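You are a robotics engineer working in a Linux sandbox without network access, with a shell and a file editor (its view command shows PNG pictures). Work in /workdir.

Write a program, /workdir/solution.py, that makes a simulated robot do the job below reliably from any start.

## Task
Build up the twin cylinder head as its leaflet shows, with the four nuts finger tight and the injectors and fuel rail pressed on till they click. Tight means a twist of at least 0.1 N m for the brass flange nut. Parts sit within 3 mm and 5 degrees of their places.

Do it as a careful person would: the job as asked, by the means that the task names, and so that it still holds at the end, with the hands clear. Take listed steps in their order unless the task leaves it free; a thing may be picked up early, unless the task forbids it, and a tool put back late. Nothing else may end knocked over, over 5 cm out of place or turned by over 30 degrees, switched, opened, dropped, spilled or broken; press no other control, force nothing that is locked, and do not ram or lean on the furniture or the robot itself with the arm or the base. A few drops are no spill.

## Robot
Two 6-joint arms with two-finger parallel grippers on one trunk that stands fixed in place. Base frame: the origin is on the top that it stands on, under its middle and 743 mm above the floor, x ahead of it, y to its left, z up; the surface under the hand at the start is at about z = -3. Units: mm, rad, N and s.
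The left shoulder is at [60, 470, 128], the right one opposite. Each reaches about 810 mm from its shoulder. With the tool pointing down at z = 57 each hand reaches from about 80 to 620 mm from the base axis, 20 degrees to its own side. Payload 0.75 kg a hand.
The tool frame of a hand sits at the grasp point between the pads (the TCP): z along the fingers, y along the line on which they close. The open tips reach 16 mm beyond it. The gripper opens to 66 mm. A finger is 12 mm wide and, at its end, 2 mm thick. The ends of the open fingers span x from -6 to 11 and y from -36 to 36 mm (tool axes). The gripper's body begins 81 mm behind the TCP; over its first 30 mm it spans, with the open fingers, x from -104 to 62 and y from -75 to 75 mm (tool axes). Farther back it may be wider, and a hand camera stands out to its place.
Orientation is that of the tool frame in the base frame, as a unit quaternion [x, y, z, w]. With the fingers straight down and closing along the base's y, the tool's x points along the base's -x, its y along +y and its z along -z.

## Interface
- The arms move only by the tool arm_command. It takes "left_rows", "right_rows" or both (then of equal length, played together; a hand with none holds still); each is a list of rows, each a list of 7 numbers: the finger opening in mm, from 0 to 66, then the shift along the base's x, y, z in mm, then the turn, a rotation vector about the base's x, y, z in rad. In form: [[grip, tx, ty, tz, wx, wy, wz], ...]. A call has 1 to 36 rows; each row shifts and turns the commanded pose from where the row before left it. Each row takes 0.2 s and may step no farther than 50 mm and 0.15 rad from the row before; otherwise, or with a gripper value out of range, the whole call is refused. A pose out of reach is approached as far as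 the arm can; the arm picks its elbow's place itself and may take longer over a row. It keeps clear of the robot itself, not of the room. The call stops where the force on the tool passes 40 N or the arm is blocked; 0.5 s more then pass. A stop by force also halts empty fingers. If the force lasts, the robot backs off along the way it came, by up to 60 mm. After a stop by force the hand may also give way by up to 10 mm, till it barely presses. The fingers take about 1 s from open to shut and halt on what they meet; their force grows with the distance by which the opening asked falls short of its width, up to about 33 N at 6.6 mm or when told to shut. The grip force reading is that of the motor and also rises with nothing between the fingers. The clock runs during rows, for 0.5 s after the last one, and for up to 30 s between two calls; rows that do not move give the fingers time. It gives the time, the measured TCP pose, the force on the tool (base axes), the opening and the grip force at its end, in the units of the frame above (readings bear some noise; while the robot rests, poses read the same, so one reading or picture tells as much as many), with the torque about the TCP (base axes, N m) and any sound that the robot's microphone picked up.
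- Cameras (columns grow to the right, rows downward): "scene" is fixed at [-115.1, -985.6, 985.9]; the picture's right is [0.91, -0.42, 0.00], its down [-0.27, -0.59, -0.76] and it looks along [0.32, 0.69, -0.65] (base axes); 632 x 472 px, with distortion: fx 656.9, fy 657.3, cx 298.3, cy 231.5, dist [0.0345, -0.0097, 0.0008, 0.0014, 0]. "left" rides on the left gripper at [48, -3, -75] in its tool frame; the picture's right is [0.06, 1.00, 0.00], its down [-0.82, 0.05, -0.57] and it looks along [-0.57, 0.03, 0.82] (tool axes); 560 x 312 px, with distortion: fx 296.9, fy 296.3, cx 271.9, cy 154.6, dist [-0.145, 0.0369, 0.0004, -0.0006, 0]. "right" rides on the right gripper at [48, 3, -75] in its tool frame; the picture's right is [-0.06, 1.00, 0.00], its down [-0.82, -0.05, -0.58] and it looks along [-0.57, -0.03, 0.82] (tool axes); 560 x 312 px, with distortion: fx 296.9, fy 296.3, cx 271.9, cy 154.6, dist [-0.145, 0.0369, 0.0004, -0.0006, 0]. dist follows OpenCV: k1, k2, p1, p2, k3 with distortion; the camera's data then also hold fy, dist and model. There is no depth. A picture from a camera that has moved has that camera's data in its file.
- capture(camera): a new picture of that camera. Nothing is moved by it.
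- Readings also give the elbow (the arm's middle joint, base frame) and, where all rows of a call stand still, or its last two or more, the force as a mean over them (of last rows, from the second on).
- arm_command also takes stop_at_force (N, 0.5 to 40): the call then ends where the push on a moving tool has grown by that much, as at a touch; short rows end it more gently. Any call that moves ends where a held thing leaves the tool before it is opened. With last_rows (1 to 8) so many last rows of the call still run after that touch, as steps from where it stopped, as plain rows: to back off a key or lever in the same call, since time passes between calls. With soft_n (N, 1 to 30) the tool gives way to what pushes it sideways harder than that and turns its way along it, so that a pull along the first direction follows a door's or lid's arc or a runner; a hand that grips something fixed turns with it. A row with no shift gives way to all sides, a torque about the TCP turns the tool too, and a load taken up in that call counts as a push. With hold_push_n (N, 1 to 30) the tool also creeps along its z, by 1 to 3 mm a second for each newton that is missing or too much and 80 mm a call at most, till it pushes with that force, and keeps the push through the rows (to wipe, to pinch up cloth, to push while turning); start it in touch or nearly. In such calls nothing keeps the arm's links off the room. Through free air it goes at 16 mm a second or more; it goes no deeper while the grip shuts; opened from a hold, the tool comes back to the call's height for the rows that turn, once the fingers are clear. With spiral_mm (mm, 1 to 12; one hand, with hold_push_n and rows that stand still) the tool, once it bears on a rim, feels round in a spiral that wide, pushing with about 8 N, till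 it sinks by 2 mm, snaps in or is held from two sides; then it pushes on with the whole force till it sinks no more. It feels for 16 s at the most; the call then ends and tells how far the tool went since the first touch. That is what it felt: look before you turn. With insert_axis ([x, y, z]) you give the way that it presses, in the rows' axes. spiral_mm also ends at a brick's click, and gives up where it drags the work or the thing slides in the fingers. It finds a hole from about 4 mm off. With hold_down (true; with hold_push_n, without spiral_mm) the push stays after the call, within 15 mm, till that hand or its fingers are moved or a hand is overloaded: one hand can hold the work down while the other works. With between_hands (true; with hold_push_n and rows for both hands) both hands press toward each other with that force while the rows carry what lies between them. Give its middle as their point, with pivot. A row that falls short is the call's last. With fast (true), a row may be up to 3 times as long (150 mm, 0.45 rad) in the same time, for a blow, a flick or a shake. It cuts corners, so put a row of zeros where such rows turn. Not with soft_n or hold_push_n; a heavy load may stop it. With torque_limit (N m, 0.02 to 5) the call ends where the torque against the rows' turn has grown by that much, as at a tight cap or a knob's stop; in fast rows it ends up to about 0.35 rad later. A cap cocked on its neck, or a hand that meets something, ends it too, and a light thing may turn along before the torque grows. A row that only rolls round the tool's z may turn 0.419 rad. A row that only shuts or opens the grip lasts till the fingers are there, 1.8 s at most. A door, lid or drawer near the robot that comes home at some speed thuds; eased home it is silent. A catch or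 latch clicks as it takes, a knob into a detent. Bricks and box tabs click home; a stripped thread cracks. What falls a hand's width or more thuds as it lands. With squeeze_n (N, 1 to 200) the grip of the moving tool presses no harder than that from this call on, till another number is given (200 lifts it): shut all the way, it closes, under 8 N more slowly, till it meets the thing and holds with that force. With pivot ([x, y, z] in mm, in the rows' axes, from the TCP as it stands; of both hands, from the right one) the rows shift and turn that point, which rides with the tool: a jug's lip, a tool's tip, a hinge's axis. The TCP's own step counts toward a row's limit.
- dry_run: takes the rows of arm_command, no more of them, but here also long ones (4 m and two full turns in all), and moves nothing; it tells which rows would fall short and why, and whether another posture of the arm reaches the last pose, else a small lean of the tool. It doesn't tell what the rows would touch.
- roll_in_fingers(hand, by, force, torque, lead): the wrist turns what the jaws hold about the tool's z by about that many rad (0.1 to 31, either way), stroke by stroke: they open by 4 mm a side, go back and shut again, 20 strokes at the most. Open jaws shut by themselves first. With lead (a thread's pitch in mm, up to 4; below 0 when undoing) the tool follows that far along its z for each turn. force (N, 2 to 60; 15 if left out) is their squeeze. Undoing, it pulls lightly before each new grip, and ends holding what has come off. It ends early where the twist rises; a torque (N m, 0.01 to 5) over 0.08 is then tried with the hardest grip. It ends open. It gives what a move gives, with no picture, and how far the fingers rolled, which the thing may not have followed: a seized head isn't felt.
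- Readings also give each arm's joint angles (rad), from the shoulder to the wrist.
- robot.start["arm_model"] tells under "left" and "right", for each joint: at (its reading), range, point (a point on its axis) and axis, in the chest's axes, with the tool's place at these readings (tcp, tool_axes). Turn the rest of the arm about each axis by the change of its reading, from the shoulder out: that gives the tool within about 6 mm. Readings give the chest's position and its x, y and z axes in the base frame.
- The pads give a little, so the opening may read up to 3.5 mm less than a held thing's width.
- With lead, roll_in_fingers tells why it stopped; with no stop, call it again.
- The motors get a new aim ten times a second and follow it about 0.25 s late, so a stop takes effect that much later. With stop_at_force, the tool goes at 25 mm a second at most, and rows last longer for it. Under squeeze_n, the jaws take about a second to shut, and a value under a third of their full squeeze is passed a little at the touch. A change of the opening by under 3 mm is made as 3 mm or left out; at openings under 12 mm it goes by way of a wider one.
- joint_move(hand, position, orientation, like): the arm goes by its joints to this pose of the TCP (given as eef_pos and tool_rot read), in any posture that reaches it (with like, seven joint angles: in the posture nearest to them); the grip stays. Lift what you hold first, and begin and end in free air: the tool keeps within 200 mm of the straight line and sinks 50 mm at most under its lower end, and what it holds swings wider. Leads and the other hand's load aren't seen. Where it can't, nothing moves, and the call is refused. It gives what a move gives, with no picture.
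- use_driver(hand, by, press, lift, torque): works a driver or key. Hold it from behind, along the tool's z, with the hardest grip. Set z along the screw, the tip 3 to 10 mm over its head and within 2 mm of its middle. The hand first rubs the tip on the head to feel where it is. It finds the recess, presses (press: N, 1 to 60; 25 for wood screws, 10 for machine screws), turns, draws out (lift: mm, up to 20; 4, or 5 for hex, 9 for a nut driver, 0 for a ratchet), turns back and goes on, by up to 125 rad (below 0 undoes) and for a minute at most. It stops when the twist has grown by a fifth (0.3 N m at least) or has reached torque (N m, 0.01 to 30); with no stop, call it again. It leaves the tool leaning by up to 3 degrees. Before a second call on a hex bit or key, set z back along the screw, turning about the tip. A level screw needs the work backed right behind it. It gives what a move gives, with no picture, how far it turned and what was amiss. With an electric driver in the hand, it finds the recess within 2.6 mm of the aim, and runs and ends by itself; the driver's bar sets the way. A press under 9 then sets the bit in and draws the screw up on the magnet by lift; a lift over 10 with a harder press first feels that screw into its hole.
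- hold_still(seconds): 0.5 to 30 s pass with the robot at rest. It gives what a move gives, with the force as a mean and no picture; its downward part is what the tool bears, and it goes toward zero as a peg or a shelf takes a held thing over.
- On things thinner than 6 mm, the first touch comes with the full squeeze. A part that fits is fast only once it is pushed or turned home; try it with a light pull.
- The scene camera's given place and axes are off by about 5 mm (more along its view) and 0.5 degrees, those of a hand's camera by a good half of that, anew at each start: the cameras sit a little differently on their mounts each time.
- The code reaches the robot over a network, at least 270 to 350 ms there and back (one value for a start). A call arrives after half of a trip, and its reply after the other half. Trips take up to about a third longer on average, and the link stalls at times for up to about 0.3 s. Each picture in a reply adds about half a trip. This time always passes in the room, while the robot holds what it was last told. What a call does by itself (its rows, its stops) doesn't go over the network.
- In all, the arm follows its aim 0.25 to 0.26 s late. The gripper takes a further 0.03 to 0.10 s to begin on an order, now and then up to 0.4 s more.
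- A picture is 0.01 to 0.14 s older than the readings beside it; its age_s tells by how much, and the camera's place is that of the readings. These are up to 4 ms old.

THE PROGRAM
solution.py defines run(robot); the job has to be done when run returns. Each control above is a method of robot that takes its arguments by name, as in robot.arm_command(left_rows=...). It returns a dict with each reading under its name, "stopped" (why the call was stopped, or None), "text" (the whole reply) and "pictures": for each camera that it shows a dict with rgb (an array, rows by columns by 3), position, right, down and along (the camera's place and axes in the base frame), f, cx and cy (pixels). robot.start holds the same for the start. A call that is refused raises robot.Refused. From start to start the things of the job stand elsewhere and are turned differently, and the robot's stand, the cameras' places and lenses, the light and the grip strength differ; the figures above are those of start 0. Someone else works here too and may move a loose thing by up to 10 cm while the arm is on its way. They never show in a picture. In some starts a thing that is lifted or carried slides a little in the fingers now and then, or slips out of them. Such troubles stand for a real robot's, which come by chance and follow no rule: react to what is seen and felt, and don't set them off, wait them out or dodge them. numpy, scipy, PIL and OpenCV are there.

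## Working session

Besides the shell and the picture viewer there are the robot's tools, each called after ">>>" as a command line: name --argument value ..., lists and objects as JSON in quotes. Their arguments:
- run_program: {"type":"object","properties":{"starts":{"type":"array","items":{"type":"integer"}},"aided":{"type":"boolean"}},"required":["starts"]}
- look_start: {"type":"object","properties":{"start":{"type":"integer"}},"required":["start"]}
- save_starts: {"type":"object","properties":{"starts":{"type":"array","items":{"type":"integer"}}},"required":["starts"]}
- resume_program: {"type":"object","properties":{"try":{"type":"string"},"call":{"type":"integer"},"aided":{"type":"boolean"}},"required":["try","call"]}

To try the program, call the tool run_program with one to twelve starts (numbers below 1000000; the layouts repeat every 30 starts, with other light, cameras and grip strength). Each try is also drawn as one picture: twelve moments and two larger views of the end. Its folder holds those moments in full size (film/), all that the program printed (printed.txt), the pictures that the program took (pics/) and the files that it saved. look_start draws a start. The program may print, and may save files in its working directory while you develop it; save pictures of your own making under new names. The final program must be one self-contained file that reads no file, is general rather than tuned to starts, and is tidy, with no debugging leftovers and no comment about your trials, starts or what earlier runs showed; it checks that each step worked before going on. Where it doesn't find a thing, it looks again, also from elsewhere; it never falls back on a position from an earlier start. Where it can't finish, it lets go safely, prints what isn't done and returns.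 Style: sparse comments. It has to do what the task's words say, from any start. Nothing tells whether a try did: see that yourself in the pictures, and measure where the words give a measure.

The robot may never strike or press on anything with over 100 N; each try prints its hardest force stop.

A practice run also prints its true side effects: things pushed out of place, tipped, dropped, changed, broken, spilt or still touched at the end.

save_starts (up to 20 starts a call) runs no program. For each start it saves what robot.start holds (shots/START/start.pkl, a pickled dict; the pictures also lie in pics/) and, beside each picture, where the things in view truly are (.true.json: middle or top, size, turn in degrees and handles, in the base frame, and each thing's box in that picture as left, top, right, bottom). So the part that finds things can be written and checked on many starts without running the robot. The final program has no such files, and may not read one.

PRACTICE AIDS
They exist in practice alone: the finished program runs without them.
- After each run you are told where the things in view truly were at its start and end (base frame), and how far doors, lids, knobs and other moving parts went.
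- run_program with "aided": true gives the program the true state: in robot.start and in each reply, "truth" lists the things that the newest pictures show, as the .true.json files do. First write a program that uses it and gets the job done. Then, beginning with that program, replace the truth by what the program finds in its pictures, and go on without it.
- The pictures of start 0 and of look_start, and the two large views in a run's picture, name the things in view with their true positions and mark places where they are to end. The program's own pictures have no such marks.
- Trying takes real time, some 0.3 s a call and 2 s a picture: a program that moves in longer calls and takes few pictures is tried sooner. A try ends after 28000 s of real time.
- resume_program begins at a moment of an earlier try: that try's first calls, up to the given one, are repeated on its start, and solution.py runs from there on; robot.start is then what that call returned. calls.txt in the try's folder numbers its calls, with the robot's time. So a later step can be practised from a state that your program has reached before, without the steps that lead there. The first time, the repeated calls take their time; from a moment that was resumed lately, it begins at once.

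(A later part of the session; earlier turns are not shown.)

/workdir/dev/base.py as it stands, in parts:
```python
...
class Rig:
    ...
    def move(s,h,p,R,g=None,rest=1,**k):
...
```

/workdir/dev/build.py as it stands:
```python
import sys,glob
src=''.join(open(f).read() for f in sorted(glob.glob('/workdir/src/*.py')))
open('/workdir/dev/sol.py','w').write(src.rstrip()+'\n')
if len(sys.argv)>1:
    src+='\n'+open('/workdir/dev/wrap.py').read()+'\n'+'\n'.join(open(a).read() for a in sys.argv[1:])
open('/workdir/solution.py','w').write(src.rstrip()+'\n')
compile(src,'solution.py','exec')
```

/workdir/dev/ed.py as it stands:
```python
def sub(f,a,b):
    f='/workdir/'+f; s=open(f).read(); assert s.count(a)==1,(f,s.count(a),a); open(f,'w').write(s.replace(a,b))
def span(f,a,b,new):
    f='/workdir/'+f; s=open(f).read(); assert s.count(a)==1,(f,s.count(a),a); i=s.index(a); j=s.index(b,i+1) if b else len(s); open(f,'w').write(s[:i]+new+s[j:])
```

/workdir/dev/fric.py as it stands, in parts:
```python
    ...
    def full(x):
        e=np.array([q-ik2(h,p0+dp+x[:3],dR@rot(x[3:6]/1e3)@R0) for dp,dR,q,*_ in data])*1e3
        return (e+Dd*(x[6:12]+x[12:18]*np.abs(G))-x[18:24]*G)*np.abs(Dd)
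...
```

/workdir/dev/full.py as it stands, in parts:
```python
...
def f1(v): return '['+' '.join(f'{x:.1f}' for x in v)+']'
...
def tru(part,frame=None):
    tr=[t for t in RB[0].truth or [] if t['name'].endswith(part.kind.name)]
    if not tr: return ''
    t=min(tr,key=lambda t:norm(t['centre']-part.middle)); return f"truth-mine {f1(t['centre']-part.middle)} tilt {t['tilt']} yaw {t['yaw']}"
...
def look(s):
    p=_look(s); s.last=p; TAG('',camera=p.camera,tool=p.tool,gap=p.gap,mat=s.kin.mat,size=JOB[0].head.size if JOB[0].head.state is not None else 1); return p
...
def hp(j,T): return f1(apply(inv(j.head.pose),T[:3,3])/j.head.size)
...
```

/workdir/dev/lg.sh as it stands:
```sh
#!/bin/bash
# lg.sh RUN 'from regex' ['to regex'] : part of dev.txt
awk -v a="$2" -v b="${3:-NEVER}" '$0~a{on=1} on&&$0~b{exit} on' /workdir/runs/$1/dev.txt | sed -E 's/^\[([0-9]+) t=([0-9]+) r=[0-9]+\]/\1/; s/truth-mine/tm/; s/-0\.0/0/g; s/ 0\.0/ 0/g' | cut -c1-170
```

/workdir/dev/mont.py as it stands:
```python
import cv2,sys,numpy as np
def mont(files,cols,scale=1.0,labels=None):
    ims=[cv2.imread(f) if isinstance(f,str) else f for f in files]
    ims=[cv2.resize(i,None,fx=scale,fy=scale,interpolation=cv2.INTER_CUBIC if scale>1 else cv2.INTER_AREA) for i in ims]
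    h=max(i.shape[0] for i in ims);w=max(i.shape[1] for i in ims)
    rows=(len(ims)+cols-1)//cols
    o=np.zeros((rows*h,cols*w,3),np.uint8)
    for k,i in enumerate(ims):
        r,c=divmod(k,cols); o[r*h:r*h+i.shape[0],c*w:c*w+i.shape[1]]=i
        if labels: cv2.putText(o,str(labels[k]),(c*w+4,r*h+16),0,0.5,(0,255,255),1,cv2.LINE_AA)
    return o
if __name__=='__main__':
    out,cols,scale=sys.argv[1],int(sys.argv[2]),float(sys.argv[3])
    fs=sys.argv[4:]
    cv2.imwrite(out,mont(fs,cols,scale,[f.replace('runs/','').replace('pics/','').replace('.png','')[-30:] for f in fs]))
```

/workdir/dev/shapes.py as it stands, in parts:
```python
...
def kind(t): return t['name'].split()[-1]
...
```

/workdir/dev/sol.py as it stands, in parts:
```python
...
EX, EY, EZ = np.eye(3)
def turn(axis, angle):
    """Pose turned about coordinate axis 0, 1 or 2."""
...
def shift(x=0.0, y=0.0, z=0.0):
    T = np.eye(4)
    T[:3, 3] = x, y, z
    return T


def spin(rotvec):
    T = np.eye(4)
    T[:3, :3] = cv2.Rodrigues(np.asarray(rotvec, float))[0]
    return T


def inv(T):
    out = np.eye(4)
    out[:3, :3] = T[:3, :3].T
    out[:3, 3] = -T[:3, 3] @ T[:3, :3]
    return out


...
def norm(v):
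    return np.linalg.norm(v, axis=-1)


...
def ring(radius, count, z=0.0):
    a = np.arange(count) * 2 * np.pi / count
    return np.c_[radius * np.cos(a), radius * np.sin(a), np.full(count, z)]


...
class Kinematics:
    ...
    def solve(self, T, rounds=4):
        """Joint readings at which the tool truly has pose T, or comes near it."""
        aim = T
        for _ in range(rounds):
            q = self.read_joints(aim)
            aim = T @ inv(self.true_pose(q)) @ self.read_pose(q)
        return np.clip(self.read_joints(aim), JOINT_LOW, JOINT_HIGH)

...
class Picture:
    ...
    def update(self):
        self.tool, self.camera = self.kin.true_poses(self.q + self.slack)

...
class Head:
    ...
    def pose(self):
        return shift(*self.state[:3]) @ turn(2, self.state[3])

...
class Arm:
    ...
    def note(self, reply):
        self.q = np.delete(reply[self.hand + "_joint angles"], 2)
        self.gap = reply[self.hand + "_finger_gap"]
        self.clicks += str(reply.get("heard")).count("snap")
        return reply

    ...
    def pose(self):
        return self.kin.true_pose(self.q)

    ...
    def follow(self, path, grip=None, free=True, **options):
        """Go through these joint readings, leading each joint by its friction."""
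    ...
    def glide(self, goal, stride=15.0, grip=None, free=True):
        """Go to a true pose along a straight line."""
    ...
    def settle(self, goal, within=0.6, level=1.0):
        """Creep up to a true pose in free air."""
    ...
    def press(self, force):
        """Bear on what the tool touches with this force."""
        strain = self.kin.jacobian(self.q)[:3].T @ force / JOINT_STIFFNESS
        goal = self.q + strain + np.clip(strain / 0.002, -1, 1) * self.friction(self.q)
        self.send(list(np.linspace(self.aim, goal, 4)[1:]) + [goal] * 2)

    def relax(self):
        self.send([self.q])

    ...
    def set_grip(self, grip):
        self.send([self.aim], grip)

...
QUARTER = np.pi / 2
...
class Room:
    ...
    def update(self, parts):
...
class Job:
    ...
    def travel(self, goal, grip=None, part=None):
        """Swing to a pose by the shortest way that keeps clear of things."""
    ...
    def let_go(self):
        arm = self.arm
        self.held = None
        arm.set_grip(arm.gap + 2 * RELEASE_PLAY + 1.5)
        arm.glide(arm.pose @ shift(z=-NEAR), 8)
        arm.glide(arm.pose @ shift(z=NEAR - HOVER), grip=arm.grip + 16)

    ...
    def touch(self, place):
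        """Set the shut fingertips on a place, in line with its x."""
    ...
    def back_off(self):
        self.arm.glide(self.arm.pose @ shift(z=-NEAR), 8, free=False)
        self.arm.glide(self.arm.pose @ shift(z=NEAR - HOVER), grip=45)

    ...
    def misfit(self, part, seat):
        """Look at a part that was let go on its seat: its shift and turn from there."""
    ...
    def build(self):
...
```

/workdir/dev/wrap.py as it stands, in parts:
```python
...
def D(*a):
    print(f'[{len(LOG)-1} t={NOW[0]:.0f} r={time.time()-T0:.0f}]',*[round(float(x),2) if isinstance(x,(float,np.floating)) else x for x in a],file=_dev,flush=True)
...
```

View /workdir/v/a.jpg

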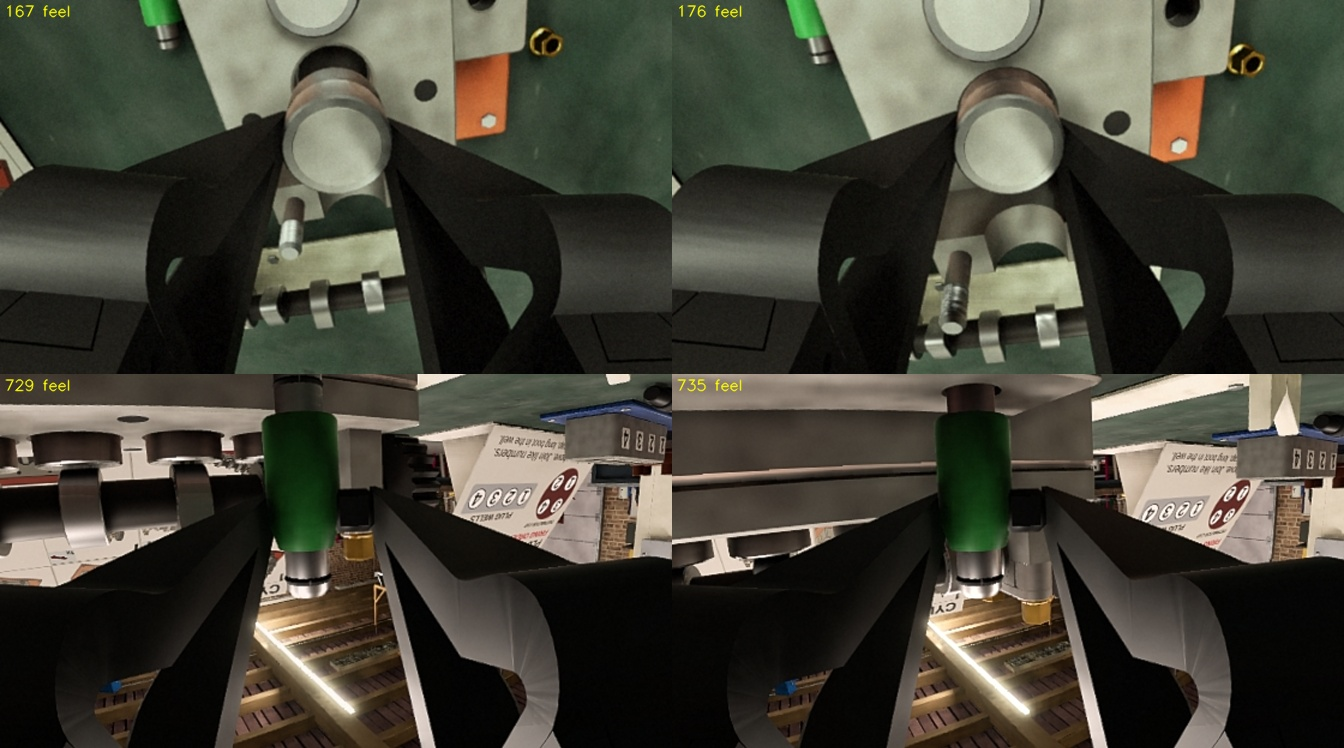

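```bash
cd /workdir && cat > dev/e5.py <<'EOF'
def inhand(j): return min([p for p in j.parts if p.seat is None],key=lambda p:norm(p.middle-j.arm.pose[:3,3]))
def st(j,tag,part):
    part.pose=j.arm.pose@j.held; r=RB[0].reply; h=j.arm.hand
    D(tag,hp(j,part.pose),'tilt',f1(np.degrees(part.pose[:2,2]@j.head.pose[:2,:2])),'F',r[h+'_force'],'M',r[h+'_moment'],tru(part))
def experiment(j):
    arm=j.arm; part=inhand(j); seat=j.head.pose@part.kind.seats[3]
    goal=j._move.target@inv(j.held); rise=part.kind.entry-part.kind.release
    st(j,'start',part)
    for n,(how,off) in enumerate([('twist',(0,0)),('twist',(0,0)),('twist',(1.5,0)),('twist',(0,1.5)),('rock',(0,0)),('rock',(0,0)),('rock',(-1.5,0)),('rock',(0,-1.5)),('open',(0,0))]):
        g=shift(*off)@goal
        arm.glide(shift(z=rise+6)@g,6,free=False); arm.settle(shift(z=rise+4)@g,.5,2); st(j,f'{n} {how} {off} above',part)
        arm.glide(shift(z=rise-6)@g,3,free=False); st(j,'  down',part)
        if (arm.pose-goal)[2,3]<rise-4: continue
        T=shift(z=rise-6)@g; c=shift(*(T@j.held)[:3,3])
        if how=='twist':
            arm.follow([arm.kin.solve(c@turn(2,a)@inv(c)@T) for a in (.07,.14,.07,0,-.07,-.14,-.07,0,0)],free=False)
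        elif how=='rock':
            arm.follow([arm.kin.solve(c@spin(v)@inv(c)@T) for v in list(ring(.03,8))+[ring(.03,8)[0],0*EX,0*EX]],free=False)
        else:
            arm.set_grip(arm.gap+4.5)
        st(j,'  after',part)
EOF
python3 dev/build.py dev/full.py dev/e5.py
```

```text
(no output)
```

>>> resume_program --try "021_start17" --call 176 --aided true

```text
start 17: the program ran to its end; ended at 416 s after 47 calls; force stops 0; side effects: none; picture: runs/022_start17/film.png
truly, at the start (base frame, mm): shimmed tappet middle [452.0, 95.0, 11.0], turned 86.0 degrees; shimmed tappet middle [395.0, 382.0, 11.0], turned -98.0 degrees; shimmed tappet middle [399.0, 87.0, 11.0], turned 97.0 degrees; shimmed tappet middle [165.0, 288.0, 11.0], turned -3.0 degrees; camshaft middle [360.0, 170.0, 35.0], turned 177.0 degrees; cam bearing cap middle [455.0, -210.0, 7.0], turned -65.0 degrees; brass flange nut middle [99.0, -44.0, 5.0], turned 139.0 degrees; brass flange nut middle [190.0, 29.0, 5.0], turned -29.0 degrees; brass flange nut middle [277.0, -230.0, 5.0], turned 144.0 degrees; brass flange nut middle [280.0, -471.0, 5.0], turned 168.0 degrees; port injector middle [391.0, -51.0, 7.0], turned -13.0 degrees; port injector middle [345.0, -241.0, 7.0], turned 29.0 degrees; fuel rail middle [371.0, -512.0, 8.0], turned 121.0 degrees; cylinder head leaflet middle [626.0, -72.0, 130.0], turned -93.0 degrees
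truly, at the end (base frame, mm): shimmed tappet middle [308.0, 0.0, 80.0], turned 104.0 degrees; shimmed tappet middle [305.0, -72.0, 71.0], turned 142.0 degrees; shimmed tappet middle [308.0, -33.0, 71.0], turned 174.0 degrees; shimmed tappet middle [303.0, -107.0, 71.0], turned -118.0 degrees; camshaft middle [360.0, 170.0, 35.0], turned 177.0 degrees; cam bearing cap middle [220.0, -326.0, 7.0], turned -29.0 degrees; cam bearing cap middle [455.0, -210.0, 7.0], turned -65.0 degrees; brass flange nut middle [99.0, -44.0, 5.0], turned 139.0 degrees; brass flange nut middle [190.0, 29.0, 5.0], turned -29.0 degrees; brass flange nut middle [280.0, -471.0, 5.0], turned 168.0 degrees; port injector middle [391.0, -51.0, 7.0], turned -13.0 degrees; port injector middle [345.0, -241.0, 7.0], turned 29.0 degrees; fuel rail middle [371.0, -512.0, 8.0], turned 121.0 degrees; cylinder head leaflet middle [626.0, -72.0, 130.0], turned -93.0 degrees; long lead boot middle [271.0, 430.0, 9.0], turned -3.0 degrees; long lead boot middle [313.0, 435.0, 9.0], turned -3.0 degrees
```

```bash
cd /workdir && bash dev/lg.sh 022_start17 RESUMED
```

```text
175 RESUMED /workdir/runs/021_start17/ckpt.pkl 175 0
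175 start [0.7 58.9 -2.7] tilt [-0.3 0.1] F [0.3, -3.6, 15.0] M [0.53, 0.25, 0.12] tm [6.6 2.6 0.4] tilt 1 yaw 95.0
177 0 twist (0, 0) above [0.2 59.1 6.4] tilt [-0.1 0.1] F [0.5, -0.5, 1.5] M [0.11, 04, 0] tm [7.1 3.4 0] tilt 1 yaw 95.0
178   down [0.3 57.9 -2.0] tilt [-0.1 0.4] F [1.2, -1.9, 13.5] M [0.37, 0.21, 06] tm [7.0 3.4 -0.3] tilt 1 yaw 95.0
179   after [-0.8 57.4 -2.4] tilt [0.1 0.6] F [2.9, -7.4, 1.2] M [0.15, 07, 01] tm [7.1 3.8 0.1] tilt 3 yaw 95.0
183 1 twist (0, 0) above [0.3 58.8 5.3] tilt [-0.1 0.1] F [-2.7, 6.4, -1.1] M [0.06, 0, 0] tm [7.9 3.7 0] tilt 4 yaw 95.0
184   down [0.4 57.7 -2.0] tilt [-0.1 0.4] F [-3.9, 3.2, 3.7] M [0.1, 04, 08] tm [6.9 3.6 -0.3] tilt 4 yaw 95.0
185   after [-0.6 56.7 -5.0] tilt [0.0 0.5] F [0.5, -2.6, -1.0] M [-0.15, 06, 02] tm [6.9 4.4 0.5] tilt 13 yaw 96.0
189 2 twist (1.5, 0) above [2.2 58.9 4.6] tilt [0 -0.2] F [-3.1, 7.2, -2.3] M [09, -0.11, 02] tm [7.2 4.8 0.7] tilt 14 yaw 96.0
190   down [-0.3 57.8 -3.8] tilt [0.1 0] F [0.2, 0.5, 2.3] M [0.15, 03, 01] tm [7.6 4.6 1.4] tilt 13 yaw 96.0
191   after [-0.9 56.3 -5.5] tilt [0.3 0.3] F [3.9, -7.7, 0.3] M [0.09, 09, 0] tm [7.1 4.9 1.0] tilt 13 yaw 95.0
193 3 twist (0, 1.5) above [0.0 60.2 4.0] tilt [-0.1 0] F [3.9, -7.5, 0.7] M [0.1, 07, 01] tm [7.1 5.4 1.2] tilt 14 yaw 96.0
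194   down [-0.9 57.4 -2.9] tilt [-0.1 0.7] F [1.8, -4.3, 5.5] M [0.19, 0.11, 0.1] tm [7.2 5.8 0.6] tilt 13 yaw 96.0
195   after [-1.8 58.0 -2.6] tilt [-0.2 0.6] F [5.1, -9.0, 2.5] M [0.03, 07, 03] tm [8.0 5.2 0.3] tilt 13 yaw 96.0
200 4 rock (0, 0) above [0.0 58.3 3.0] tilt [0.1 0.1] F [0.6, -0.7, 0.8] M [0.13, 08, 0] tm [7.2 5.1 0.1] tilt 14 yaw 96.0
201   down [-0.7 57.1 -4.2] tilt [-0.1 0.2] F [-2.1, -1.8, 4.8] M [0.17, 0.1, 01] tm [8.0 5.2 0.8] tilt 14 yaw 96.0
202   after [-0.4 57.6 -4.4] tilt [-0.2 0.1] F [4.1, -9.2, 0.7] M [0.06, 05, 02] tm [7.7 4.8 0.9] tilt 14 yaw 96.0
205 5 rock (0, 0) above [0.0 59.3 4.1] tilt [0.1 -0.1] F [2.8, -7.0, 0.4] M [0.11, 09, 0] tm [8.2 5.2 0.1] tilt 14 yaw 96.0
206   down [-0.6 56.9 -4.2] tilt [-0.1 0.2] F [-0.7, -2.1, 9.3] M [0.2, 0.13, 0] tm [7.9 5.4 0.8] tilt 14 yaw 96.0
207   after [-1.0 56.2 -5.5] tilt [-0.1 0] F [3.4, -9.5, 1.6] M [0.11, 03, 04] tm [7.3 5.0 0] tilt 14 yaw 96.0
213 6 rock (-1.5, 0) above [-1.6 57.7 4.8] tilt [0 0.3] F [0.7, -3.4, -1.2] M [08, 07, 03] tm [7.7 4.6 1.5] tilt 14 yaw 96.0
214   down [-0.5 57.8 -4.2] tilt [-0.3 0.2] F [0.7, -3.0, 3.8] M [0.16, 0.13, 05] tm [7.8 4.5 0.8] tilt 14 yaw 96.0
215   after [-0.1 58.0 -4.3] tilt [-0.4 0.2] F [5.3, -10.1, 1.3] M [0.08, 08, 01] tm [7.5 4.3 0.8] tilt 14 yaw 96.0
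218 7 rock (0, -1.5) above [0.6 57.2 3.0] tilt [0 0] F [3.8, -7.0, 0] M [0.09, 02, 02] tm [6.8 5.2 0.1] tilt 14 yaw 96.0
219   down [-0.6 56.8 -4.4] tilt [0.2 0.3] F [-0.5, -1.4, 3.2] M [0.11, 09, 04] tm [7.8 5.4 -0.1] tilt 14 yaw 96.0
220 8 open (0, 0) above [-0.3 58.4 5.9] tilt [0.1 0.2] F [0.4, 0.7, -3.5] M [-0.14, 07, 04] tm [7.5 5.0 0.4] tilt 14 yaw 96.0
221   down [0.1 58.0 -3.6] tilt [-0.2 0.3] F [0.0, -5.0, 4.8] M [0.28, 0.11, 08] tm [7.2 4.3 0.2] tilt 14 yaw 96.0
222   after [-0.4 57.9 -4.7] tilt [0 0.3] F [-1.6, 0.2, 1.8] M [0.02, 05, 0] tm [5.6 2.4 -0.7] tilt 34 yaw 104.0
222 end cpu 2.69
```

```bash
cd /workdir && sed -i 's#s/-0\\.0/0/g; s/ 0\\.0/ 0/g#s/-?\\b0\\.0\\b/0/g#' dev/lg.sh && python3 dev/rp.py 3 480 021_start17 167 176 206 228 262 266
```

```text
(no output)
```

View /workdir/v/a.jpg

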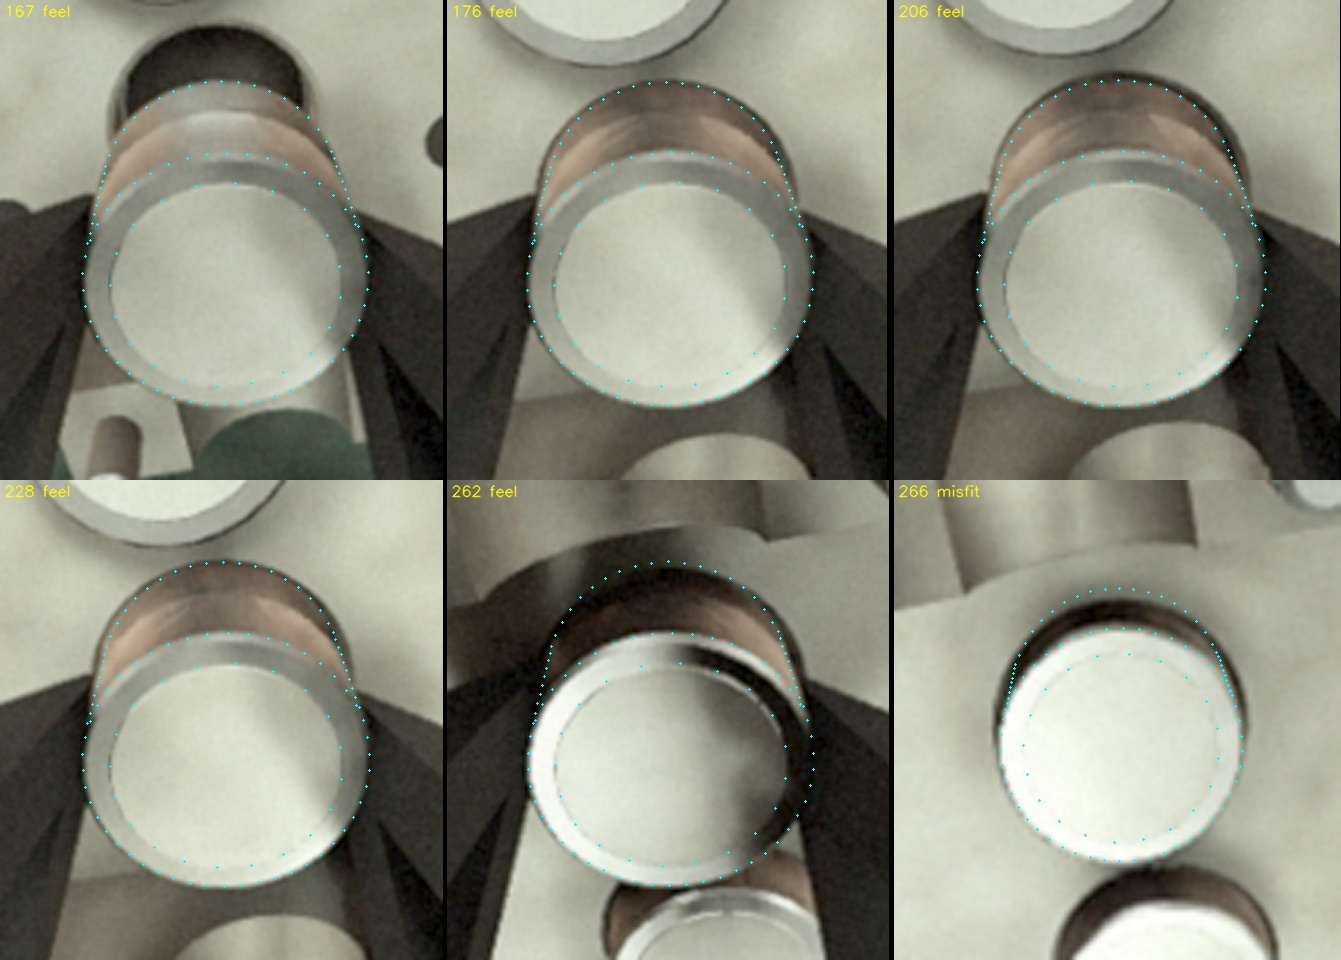

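```bash
cd /workdir && python3 - <<'EOF'
import sys; sys.path.insert(0,'dev')
from ed import *
span('dev/e5.py',"    for n,(how,off)",None,'''    for n,(how,off) in enumerate([('side',(0,0)),('side',(0,0)),('side',(0,-1.5)),('soft',(0,0)),('soft',(0,0)),('spiral',(0,0)),('spiral',(0,0)),('spiral',(0,-1.5))]):
        g=shift(*off)@goal
        arm.glide(shift(z=rise+6)@g,6,free=False); arm.settle(shift(z=rise+4)@g,.5,2); st(j,f'{n} {how} {off} above',part)
        arm.glide(shift(z=rise-5)@g,3,free=False); st(j,'  down',part)
        if (arm.pose-goal)[2,3]<rise-4: continue
        if how=='side':
            for F in ring(2.5,4)[[1,3,0,2]]:
                arm.press(F-1.5*EZ); st(j,'  after',part)
                if (arm.pose-goal)[2,3]<rise-4: break
        else:
            o=dict(soft_n=1) if how=='soft' else dict(spiral_mm=3)
            r=arm.note(RB[0].arm_command(left_rows=[[0.]*7]*8,hold_push_n=3,**o)); D(r['text'][:300] if n in(3,5) else '')
            st(j,'  after',part); arm.aim=arm.q.copy()
''')
EOF
python3 dev/build.py dev/full.py dev/e5.py
```

```text
(no output)
```

>>> resume_program --try "021_start17" --call 176 --aided true

```text
start 17: the program ran to its end; ended at 472 s after 64 calls; force stops 0; side effects: ch tappet0 is still touched; picture: runs/023_start17/film.png
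truly, at the start (base frame, mm): shimmed tappet middle [452.0, 95.0, 11.0], turned 86.0 degrees; shimmed tappet middle [395.0, 382.0, 11.0], turned -98.0 degrees; shimmed tappet middle [399.0, 87.0, 11.0], turned 97.0 degrees; shimmed tappet middle [165.0, 288.0, 11.0], turned -3.0 degrees; camshaft middle [360.0, 170.0, 35.0], turned 177.0 degrees; cam bearing cap middle [455.0, -210.0, 7.0], turned -65.0 degrees; brass flange nut middle [99.0, -44.0, 5.0], turned 139.0 degrees; brass flange nut middle [190.0, 29.0, 5.0], turned -29.0 degrees; brass flange nut middle [277.0, -230.0, 5.0], turned 144.0 degrees; brass flange nut middle [280.0, -471.0, 5.0], turned 168.0 degrees; port injector middle [391.0, -51.0, 7.0], turned -13.0 degrees; port injector middle [345.0, -241.0, 7.0], turned 29.0 degrees; fuel rail middle [371.0, -512.0, 8.0], turned 121.0 degrees; cylinder head leaflet middle [626.0, -72.0, 130.0], turned -93.0 degrees
truly, at the end (base frame, mm): shimmed tappet middle [310.0, 2.0, 77.0], turned 96.0 degrees; shimmed tappet middle [305.0, -72.0, 71.0], turned 142.0 degrees; shimmed tappet middle [307.0, -33.0, 71.0], turned 177.0 degrees; shimmed tappet middle [303.0, -107.0, 71.0], turned -118.0 degrees; camshaft middle [360.0, 170.0, 35.0], turned 177.0 degrees; cam bearing cap middle [220.0, -326.0, 7.0], turned -29.0 degrees; cam bearing cap middle [455.0, -210.0, 7.0], turned -65.0 degrees; brass flange nut middle [99.0, -44.0, 5.0], turned 139.0 degrees; brass flange nut middle [190.0, 29.0, 5.0], turned -29.0 degrees; brass flange nut middle [280.0, -471.0, 5.0], turned 168.0 degrees; port injector middle [391.0, -51.0, 7.0], turned -13.0 degrees; port injector middle [345.0, -241.0, 7.0], turned 29.0 degrees; fuel rail middle [371.0, -512.0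, 8.0], turned 121.0 degrees; cylinder head leaflet middle [626.0, -72.0, 130.0], turned -93.0 degrees; long lead boot middle [271.0, 430.0, 9.0], turned -3.0 degrees; long lead boot middle [313.0, 435.0, 9.0], turned -3.0 degrees
```

```bash
cd /workdir && bash dev/lg.sh 023_start17 RESUMED | grep -v "  press"
```

```text
175 RESUMED /workdir/runs/022_start17/ckpt.pkl 175 0
175 start [0.7 58.9 -2.7] tilt [-0.3 0.1] F [1.1, -3.1, 15.7] M [0.55, 0.29, 0.1] tm [6.6 2.6 0.4] tilt 1 yaw 95.0
180 0 side (0, 0) above [-0.2 59.7 1.8] tilt [0.1 -0.1] F [4.7, -7.2, -0.1] M [0.12, 0.05, 0.04] tm [7.4 3.9 0.2] tilt 1 yaw 94.0
181   down [-0.1 58.3 -2.5] tilt [-0.1 0.1] F [-0.4, -0.6, 1.7] M [0.12, 0.13, 0.02] tm [7.4 3.1 1.2] tilt 1 yaw 94.0
182   after [0.4 58.5 -2.0] tilt [-0.2 0.1] F [-1.0, -11.7, 3.5] M [0.41, 0.19, 0.31] tm [6.9 2.9 -0.3] tilt 1 yaw 95.0
183   after [0 58.4 -2.5] tilt [0 0.2] F [1.1, 13.4, 8.2] M [0.14, 0.06, -0.04] tm [7.2 3.0 0.2] tilt 1 yaw 95.0
184   after [3.3 59.0 -1.2] tilt [-0.7 -0.1] F [-9.8, -1.3, 6.9] M [-0.02, 0.23, 0] tm [7.3 2.7 1.0] tilt 1 yaw 95.0
185   after [-0.7 58.4 -2.2] tilt [0.3 -0.2] F [7.9, 5.8, 8.9] M [-0.04, -0.13, 0.01] tm [6.8 3.0 0.9] tilt 1 yaw 96.0
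189 1 side (0, 0) above [0.3 58.8 4.6] tilt [-0.1 0.1] F [-2.5, 3.9, -1.2] M [-0.09, -0.11, -0.02] tm [7.0 3.6 0.6] tilt 1 yaw 95.0
190   down [0 58.3 -2.1] tilt [0.1 0.1] F [0.6, -1.2, 7.9] M [0.25, 0.11, 0.07] tm [7.2 3.1 -0.2] tilt 1 yaw 95.0
191   after [0.5 58.6 -2.6] tilt [0 0] F [0.3, -11.3, 3.2] M [0.39, 0.14, 0.29] tm [6.8 3.9 0.3] tilt 1 yaw 95.0
192   after [-0.6 57.1 -2.3] tilt [0.4 0.1] F [-0.5, 12.2, 2.3] M [0.13, -0.06, -0.05] tm [6.8 4.2 1.0] tilt 1 yaw 95.0
193   after [1.2 59.2 -1.7] tilt [0 -0.4] F [-13.0, 4.6, 2.5] M [-0.15, 0.13, 0.04] tm [8.1 3.4 0.5] tilt 1 yaw 95.0
194   after [-0.3 58.8 -3.3] tilt [0.7 -0.4] F [10.7, 2.0, 1.0] M [0.21, -0.35, 0.08] tm [6.3 3.8 -0.1] tilt 0 yaw 96.0
197 2 side (0, -1.5) above [0 56.8 4.0] tilt [0.3 -0.1] F [4.3, -7.3, 0] M [0.05, 0, -0.03] tm [7.3 2.6 0.2] tilt 1 yaw 94.0
198   down [0.3 57.7 -2.1] tilt [-0.1 0.2] F [3.7, -6.6, 1.7] M [0.1, 0.1, 0] tm [7.0 2.7 0.8] tilt 1 yaw 95.0
199   after [1.2 58.7 -1.6] tilt [-0.3 0] F [-2.9, -9.2, 2.5] M [0.26, 0.08, 0.33] tm [7.2 3.9 0.3] tilt 1 yaw 95.0
200   after [0 57.3 -1.4] tilt [0 0.3] F [0.8, 10.4, 11.3] M [0.22, 0.03, -0.01] tm [7.3 4.0 -0.8] tilt 1 yaw 95.0
201   after [1.8 59.4 -2.2] tilt [-0.5 -0.2] F [-13.3, 3.6, 4.1] M [-0.04, 0.1, 0.09] tm [6.6 3.3 0.9] tilt 1 yaw 95.0
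202   after [-0.4 59.2 -2.8] tilt [0.2 -0.1] F [8.9, 2.4, 6.3] M [-0.08, -0.22, 0.12] tm [6.6 3.3 0.5] tilt 1 yaw 96.0
207 3 soft (0, 0) above [0 59.4 2.8] tilt [0.1 -0.1] F [1.2, -2.3, -1.9] M [0.05, -0.01, -0.03] tm [8.2 3.1 1.3] tilt 1 yaw 95.0
208   down [-0.6 58.0 -2.4] tilt [0.1 0.5] F [2.1, -4.7, 13.6] M [0.55, 0.27, 0.16] tm [6.8 3.3 0.1] tilt 1 yaw 95.0
209 t: 390.3
left_eef_pos: [311.2, 1.1, 93.3]
left_tool_rot: [-0.561, 0.827, -0.016, 0.026]
left_force: [1.1, -3.9, 6.5]
left_mean force: [1.03, -3.98, 6.68]
left_moment: [0.19, 0.01, 0.16]
left_finger_gap: 28.3
left_grasp_force: 29.8
left_joint angles: [1.1, 0.651, 0, 1.045, -0.056, 1.419, 2.299]
lef
209   after [-0.6 58.0 -1.8] tilt [-0.1 0.7] F [1.1, -3.9, 6.5] M [0.19, 0.01, 0.16] tm [6.8 3.2 -0.4] tilt 1 yaw 95.0
215 4 soft (0, 0) above [-0.6 60.2 2.8] tilt [0.2 -0.3] F [-2.3, 3.9, -1.0] M [0.06, 0.03, 0.03] tm [6.6 3.4 0.3] tilt 1 yaw 95.0
216   down [-0.2 58.6 -2.8] tilt [0.1 0.1] F [-0.6, -3.1, 12.3] M [0.35, 0.18, 0.12] tm [7.4 2.8 0.4] tilt 1 yaw 95.0
217 
217   after [0.3 58.6 -2.5] tilt [-0.3 0.2] F [2.5, -5.9, 12.1] M [0.47, 0.29, 0.15] tm [7.0 2.8 0.2] tilt 1 yaw 95.0
221 5 spiral (0, 0) above [-0.6 59.2 4.1] tilt [0 0.1] F [1.7, -4.4, -1.3] M [0.13, 0.04, 0] tm [6.8 3.2 -0.9] tilt 1 yaw 94.0
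222   down [-0.5 58.7 -2.6] tilt [0 0.4] F [1.5, -3.8, 10.1] M [0.37, 0.17, 0.13] tm [6.7 2.6 0.3] tilt 1 yaw 95.0
223   ! {'the left tool went since the first touch': [-1.2, 0.3, 0.1]}
223 t: 425.7
left_eef_pos: [310.0, 1.1, 93.5]
left_tool_rot: [-0.56, 0.827, -0.027, 0.034]
left_force: [5.0, -2.7, 2.0]
left_mean force: [-0.75, -0.53, 5.2]
left_moment: [0.02, -0.13, 0.18]
left_finger_gap: 28.3
left_grasp_force: 30.3
left_joint angles: [1.108, 0.634, 0, 1.079, -0.075, 1.386, 2.311]
l
223   after [-0.9 58.5 -3.0] tilt [-1.5 0.9] F [5.0, -2.7, 2.0] M [0.02, -0.13, 0.18] tm [6.4 2.7 1.7] tilt 4 yaw 96.0
229 6 spiral (0, 0) above [-0.9 59.9 4.0] tilt [0.2 -0.1] F [-0.4, 1.5, 0.5] M [0.15, 0.01, -0.04] tm [6.9 3.7 1.2] tilt 3 yaw 95.0
230   down [-1.2 58.1 -3.3] tilt [0.2 0.4] F [0, -1.3, 2.4] M [0.23, 0.04, 0.1] tm [7.3 3.2 0.9] tilt 3 yaw 95.0
231   ! {'the left tool went since the first touch': [-8.9, -5.9, 1.2]}
231 
231   after [-10.0 51.4 -0.9] tilt [0.1 -0.1] F [1.1, -3.9, 12.4] M [0.25, 0.18, 0.01] tm [6.9 3.9 0.8] tilt 1 yaw 95.0
237 7 spiral (0, -1.5) above [-1.3 59.4 1.1] tilt [0.3 -0.3] F [4.4, -8.1, 0.3] M [0.16, 0.02, 0.03] tm [7.3 3.1 0.9] tilt 1 yaw 96.0
238   down [-1.0 57.6 -3.3] tilt [0.1 -0.2] F [-0.4, 2.9, 2.4] M [0.13, 0.07, -0.02] tm [7.2 3.8 1.9] tilt 1 yaw 95.0
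239   ! {'stopped': 'stopped in row 8 (left hand): it sank and bears again, or is held from two sides', 'the left tool went since the first touch': [0.2, 0.7, -6.2]}
239 
239   after [-0.3 59.4 -9.4] tilt [0.2 -2.2] F [1.9, -4.1, 7.5] M [0.05, 0, 0] tm [7.4 3.6 0.6] tilt 2 yaw 96.0
239 end cpu 2.52
```

```bash
cd /workdir
head -4 dev/e5.py > dev/e6.py; cat >> dev/e6.py <<'EOF'
def experiment(j):
    arm=j.arm; part=inhand(j); kind=part.kind; seat=j.head.pose@kind.seats[0]; move=j._move
    j.room.update([p for p in j.parts if p is not part])
    arm.glide(shift(z=30)@arm.pose,8)
    goal=move.target@inv(j.held); rise=kind.entry-kind.release
    j.travel(shift(z=rise+25)@goal,part=part)
    arm.glide(shift(z=rise+5)@goal,10); arm.settle(shift(z=rise+4)@goal,.5,2); st(j,'above',part)
    arm.glide(shift(z=rise-7)@goal,3,free=False); st(j,'down',part); arm.look()
    arm.set_grip(arm.gap+5); st(j,'open',part); arm.look()
    arm.glide(goal,3,free=False); st(j,'down',part); arm.look()
    j.let_go(); miss=j.misfit(part,seat); j.room.update(j.parts)
    j.touch(shift(z=2)@seat@shift(0,0,8*kind.size)@turn(2,QUARTER)); arm=j.arm
    for F in range(6,36,3):
        arm.press(-F*EZ); D(RB[0].reply[arm.hand+'_force'],tru(part))
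        if RB[0].reply['stopped'] or RB[0].reply.get('heard'): break
    arm.relax(); j.back_off(); j.misfit(part,seat)
EOF
python3 dev/build.py dev/full.py dev/e6.py
```

```text
(no output)
```

>>> resume_program --try "021_start12" --call 980 --aided true

```text
start 12: the program ran to its end; ended at 1813 s after 32 calls; force stops 0; side effects: none; picture: runs/024_start12/film.png
truly, at the start (base frame, mm): shimmed tappet middle [319.0, 312.0, 8.0], turned -44.0 degrees; shimmed tappet middle [246.0, 346.0, 8.0], turned 11.0 degrees; shimmed tappet middle [476.0, -27.0, 8.0], turned 12.0 degrees; shimmed tappet middle [131.0, 144.0, 8.0], turned -149.0 degrees; camshaft middle [534.0, 342.0, 18.0], turned -87.0 degrees; cam bearing cap middle [258.0, -281.0, 4.0], turned 126.0 degrees; cam bearing cap middle [465.0, -139.0, 4.0], turned 168.0 degrees; brass flange nut middle [442.0, 93.0, 1.0], turned -28.0 degrees; brass flange nut middle [569.0, -381.0, 1.0], turned -136.0 degrees; brass flange nut middle [173.0, 23.0, 1.0], turned 61.0 degrees; brass flange nut middle [331.0, -339.0, 1.0], turned 148.0 degrees; port injector middle [571.0, -312.0, 4.0], turned 120.0 degrees; port injector middle [394.0, -371.0, 4.0], turned 3.0 degrees; fuel rail middle [409.0, -202.0, 5.0], turned 75.0 degrees; cylinder head leaflet middle [638.0, -17.0, 117.0], turned -93.0 degrees; long lead boot middle [293.0, 478.0, 4.0], turned -2.0 degrees
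truly, at the end (base frame, mm): shimmed tappet middle [344.0, 18.0, 74.0], turned -162.0 degrees; shimmed tappet middle [345.0, 57.0, 74.0], turned -43.0 degrees; shimmed tappet middle [341.0, -25.0, 74.0], turned 84.0 degrees; camshaft middle [343.0, 18.0, 105.0], turned -92.0 degrees; cam bearing cap middle [345.0, 93.0, 115.0], turned 87.0 degrees; cam bearing cap middle [339.0, -100.0, 115.0], turned -91.0 degrees; brass flange nut middle [316.0, -99.0, 131.0], turned -154.0 degrees; brass flange nut middle [370.0, 92.0, 131.0], turned -132.0 degrees; brass flange nut middle [322.0, 94.0, 131.0], turned 94.0 degrees; port injector middle [260.0, -41.0, 58.0], turned -94.0 degrees; port injector middle [263.0, 41.0, 58.0], turned -94.0 degrees; fuel rail middle [266.0, -1.0, 95.0], turned 88.0 degrees; long lead boot middle [335.0, 484.0, 4.0], turned -2.0 degrees; long lead boot middle [293.0, 478.0, 4.0], turned -2.0 degrees; long lead boot middle [251.0, 487.0, 4.0], turned -2.0 degrees; long lead boot middle [209.0, 481.0, 4.0], turned -2.0 degrees
```

```bash
cd /workdir && bash dev/lg.sh 024_start12 RESUMED
```

```text
979 RESUMED /workdir/runs/021_start12/ckpt.pkl 979 0
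987 above [-75.0 0.4 39.1] tilt [0.3 -0.2] F [0.1, -3.7, 1.0] M [-0.09, 0.12, 0.1] tm [-2.4 -2.7 0.3] tilt 0 yaw 88.0
988 down [-74.9 0 32.8] tilt [-0.8 0] F [0.3, -0.7, 4.9] M [-0.23, 0.08, 0.03] tm [-2.6 -2.2 -0.2] tilt 1 yaw 88.0
990 open [-75.1 -0.2 30.1] tilt [-0.3 -0.3] F [-0.6, 0.6, 1.4] M [0.03, -0.09, -0.09] tm [-1.3 -3.1 -2.5] tilt 1 yaw 88.0
992 down [-75.3 0.5 27.4] tilt [-0.2 -0.2] F [-0.8, -4.4, 0.5] M [0.06, -0.08, -0.1] tm [-1.1 -4.8 -2.7] tilt 0 yaw 88.0
997  misfit 0.51 [0 -0.2 2.1] [-0.5 0.1 -1.1] tm [-1.4 -4.0 0.2] tilt 0 yaw 88.0
1002   press [0 0 -6.0] [-77.5 0.9 49.7] gap 0
1002 [-2.3, -6.1, 7.6] tm [-1.4 -4.0 0.2] tilt 0 yaw 88.0
1003   press [0 0 -9.0] [-78.0 0.7 49.7] gap 0
1003 [-1.3, -1.8, 11.0] tm [-1.4 -4.0 0.2] tilt 0 yaw 88.0
1004   press [0 0 -12.0] [-77.6 1.0 49.7] gap 0
1004 [2.0, 2.2, 17.5] tm [-1.4 -3.0 0.2] tilt 0 yaw 88.0
1005   press [0 0 -15.0] [-77.4 1.1 49.8] gap 0
1005 [0.8, 0.4, 20.1] tm [-1.4 -3.0 0.2] tilt 0 yaw 88.0
1006   press [0 0 -18.0] [-77.0 0.9 49.8] gap 0
1006 [1.0, 0.7, 21.3] tm [-1.4 -3.0 0.2] tilt 0 yaw 88.0
1007   ! {'heard': 'snap'}
1007   press [0 0 -21.0] [-76.9 0.6 48.3] gap 0
1007 [-1.4, -5.8, 19.2] tm [-0.4 -4.0 -0.8] tilt 0 yaw 88.0
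1011  misfit 0.69 [0.6 0 0.7] [-0.2 0.5 -0.2] tm [-0.9 -4.2 0.6] tilt 0 yaw 88.0
1011 end cpu 3.67
```

```bash
cd /workdir; bash dev/lg.sh 021_start17 'install camsh' 'install nut' | cut -c1-130 | head -24; python3 dev/rp.py 4 440 021_start17 720 725 729 745 754 784 787 804
```

```text
266 == install camshaft 0
266 plan left cost 4 grip 9 from [346.7 166.1 35.8] SEAT
268  spot 0.51 [0.4 -0.3 0.7] z 8.8 tm [12.9 4.2 -1.5] tilt 0 yaw 177.0
270  spot 0.52 [0 0.2 0.4] z 9.1 tm [12.9 4.0 -1.9] tilt 0 yaw 177.0
274  feel 0.42 alt 0.52 gap 0.4 [0.1 0.1 -0.3][0.1 0 -0.1] at [23.1 243.3 -39.3] tm [13.3 3.9 -2.1] tilt 0 yaw 177.0
277  feel 0.45 alt 0.52 gap 0.4 [0.2 0.2 -0.1][0.3 0.1 -0.1] at [-0.4 -2.0 64.5] tm [7.6 11.2 -0.3] tilt 3 yaw -93.0
281  feel 0.52 alt 0.52 gap 0.4 [-0.1 0.1 0.5][0.1 -0.4 -0.1] at [0.7 0 40.3] tm [7.4 10.3 -0.5] tilt 1 yaw -94.0
283  feel 0.50 alt 0.52 gap 0.4 [-0.1 0.1 0.6][0.1 -0.4 0] at [0.1 0.8 35.3] tm [7.9 10.6 0] tilt 1 yaw -94.0
285  feel 0.52 alt 0.52 gap 0.4 [-0.1 0.1 0.6][0 -0.3 -0.1] at [0 0.7 33.2] tm [7.0 10.6 0.1] tilt 1 yaw -94.0
287  feel 0.50 alt 0.54 gap 0.4 [-0.1 0.2 0.6][0 -0.3 -0.1] at [0.1 1.0 31.4] tm [6.9 10.4 -0.4] tilt 1 yaw -94.0
289  feel 0.50 alt 0.51 gap 0.4 [-0.1 0.1 0.6][-0.1 -0.3 -0.1] at [0.1 1.0 31.4] tm [6.9 10.4 -0.3] tilt 1 yaw -94.0
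291  feel 0.50 alt 0.51 gap 0.4 [-0.1 0.1 0.6][-0.1 -0.3 0] at [0.2 0.3 30.9] tm [7.8 10.1 -0.8] tilt 1 yaw -94.0
295  misfit 0.44 [0 -0.1 -1.0] [-0.3 0 0.2] tm [8.0 10.5 -0.8] tilt 15 yaw -93.0
295 DONE camshaft 0
295 == install cap 1
295 plan right cost 2 grip 22 from [211.4 -327.1 7.7] SEAT
298  spot 0.98 [0 0 -0.9] z -1.0 tm [8.7 1.1 0.3] tilt 0 yaw -29.0
300  spot 0.98 [0.2 0.1 -0.8] z -1.7 tm [8.5 1.0 1.1] tilt 0 yaw -29.0
305  feel 0.93 alt 0.98 gap -0.6 [-0.3 -0.4 -0.8][-0.4 -0.1 -0.2] at [-75.4 -298.9 -82.5] tm [8.2 0.6 1.2] tilt 0 yaw -29.0
306   ! {'stopped': 'stopped in row 6 (right hand): the held thing left the tool'}
306 SETBACK in pick : it slipped out of the fingers
310 plan right cost 3 grip 25 from [446.6 -214.0 7.6] SEAT
312  spot 0.94 [0.2 -0.1 0] z -0.1 tm [8.3 4.1 -0.6] tilt 0 yaw -65.0
314  spot 0.79 [-0.1 0 0.3] z 0.2 tm [8.3 4.0 -0.9] tilt 0 yaw -65.0
```

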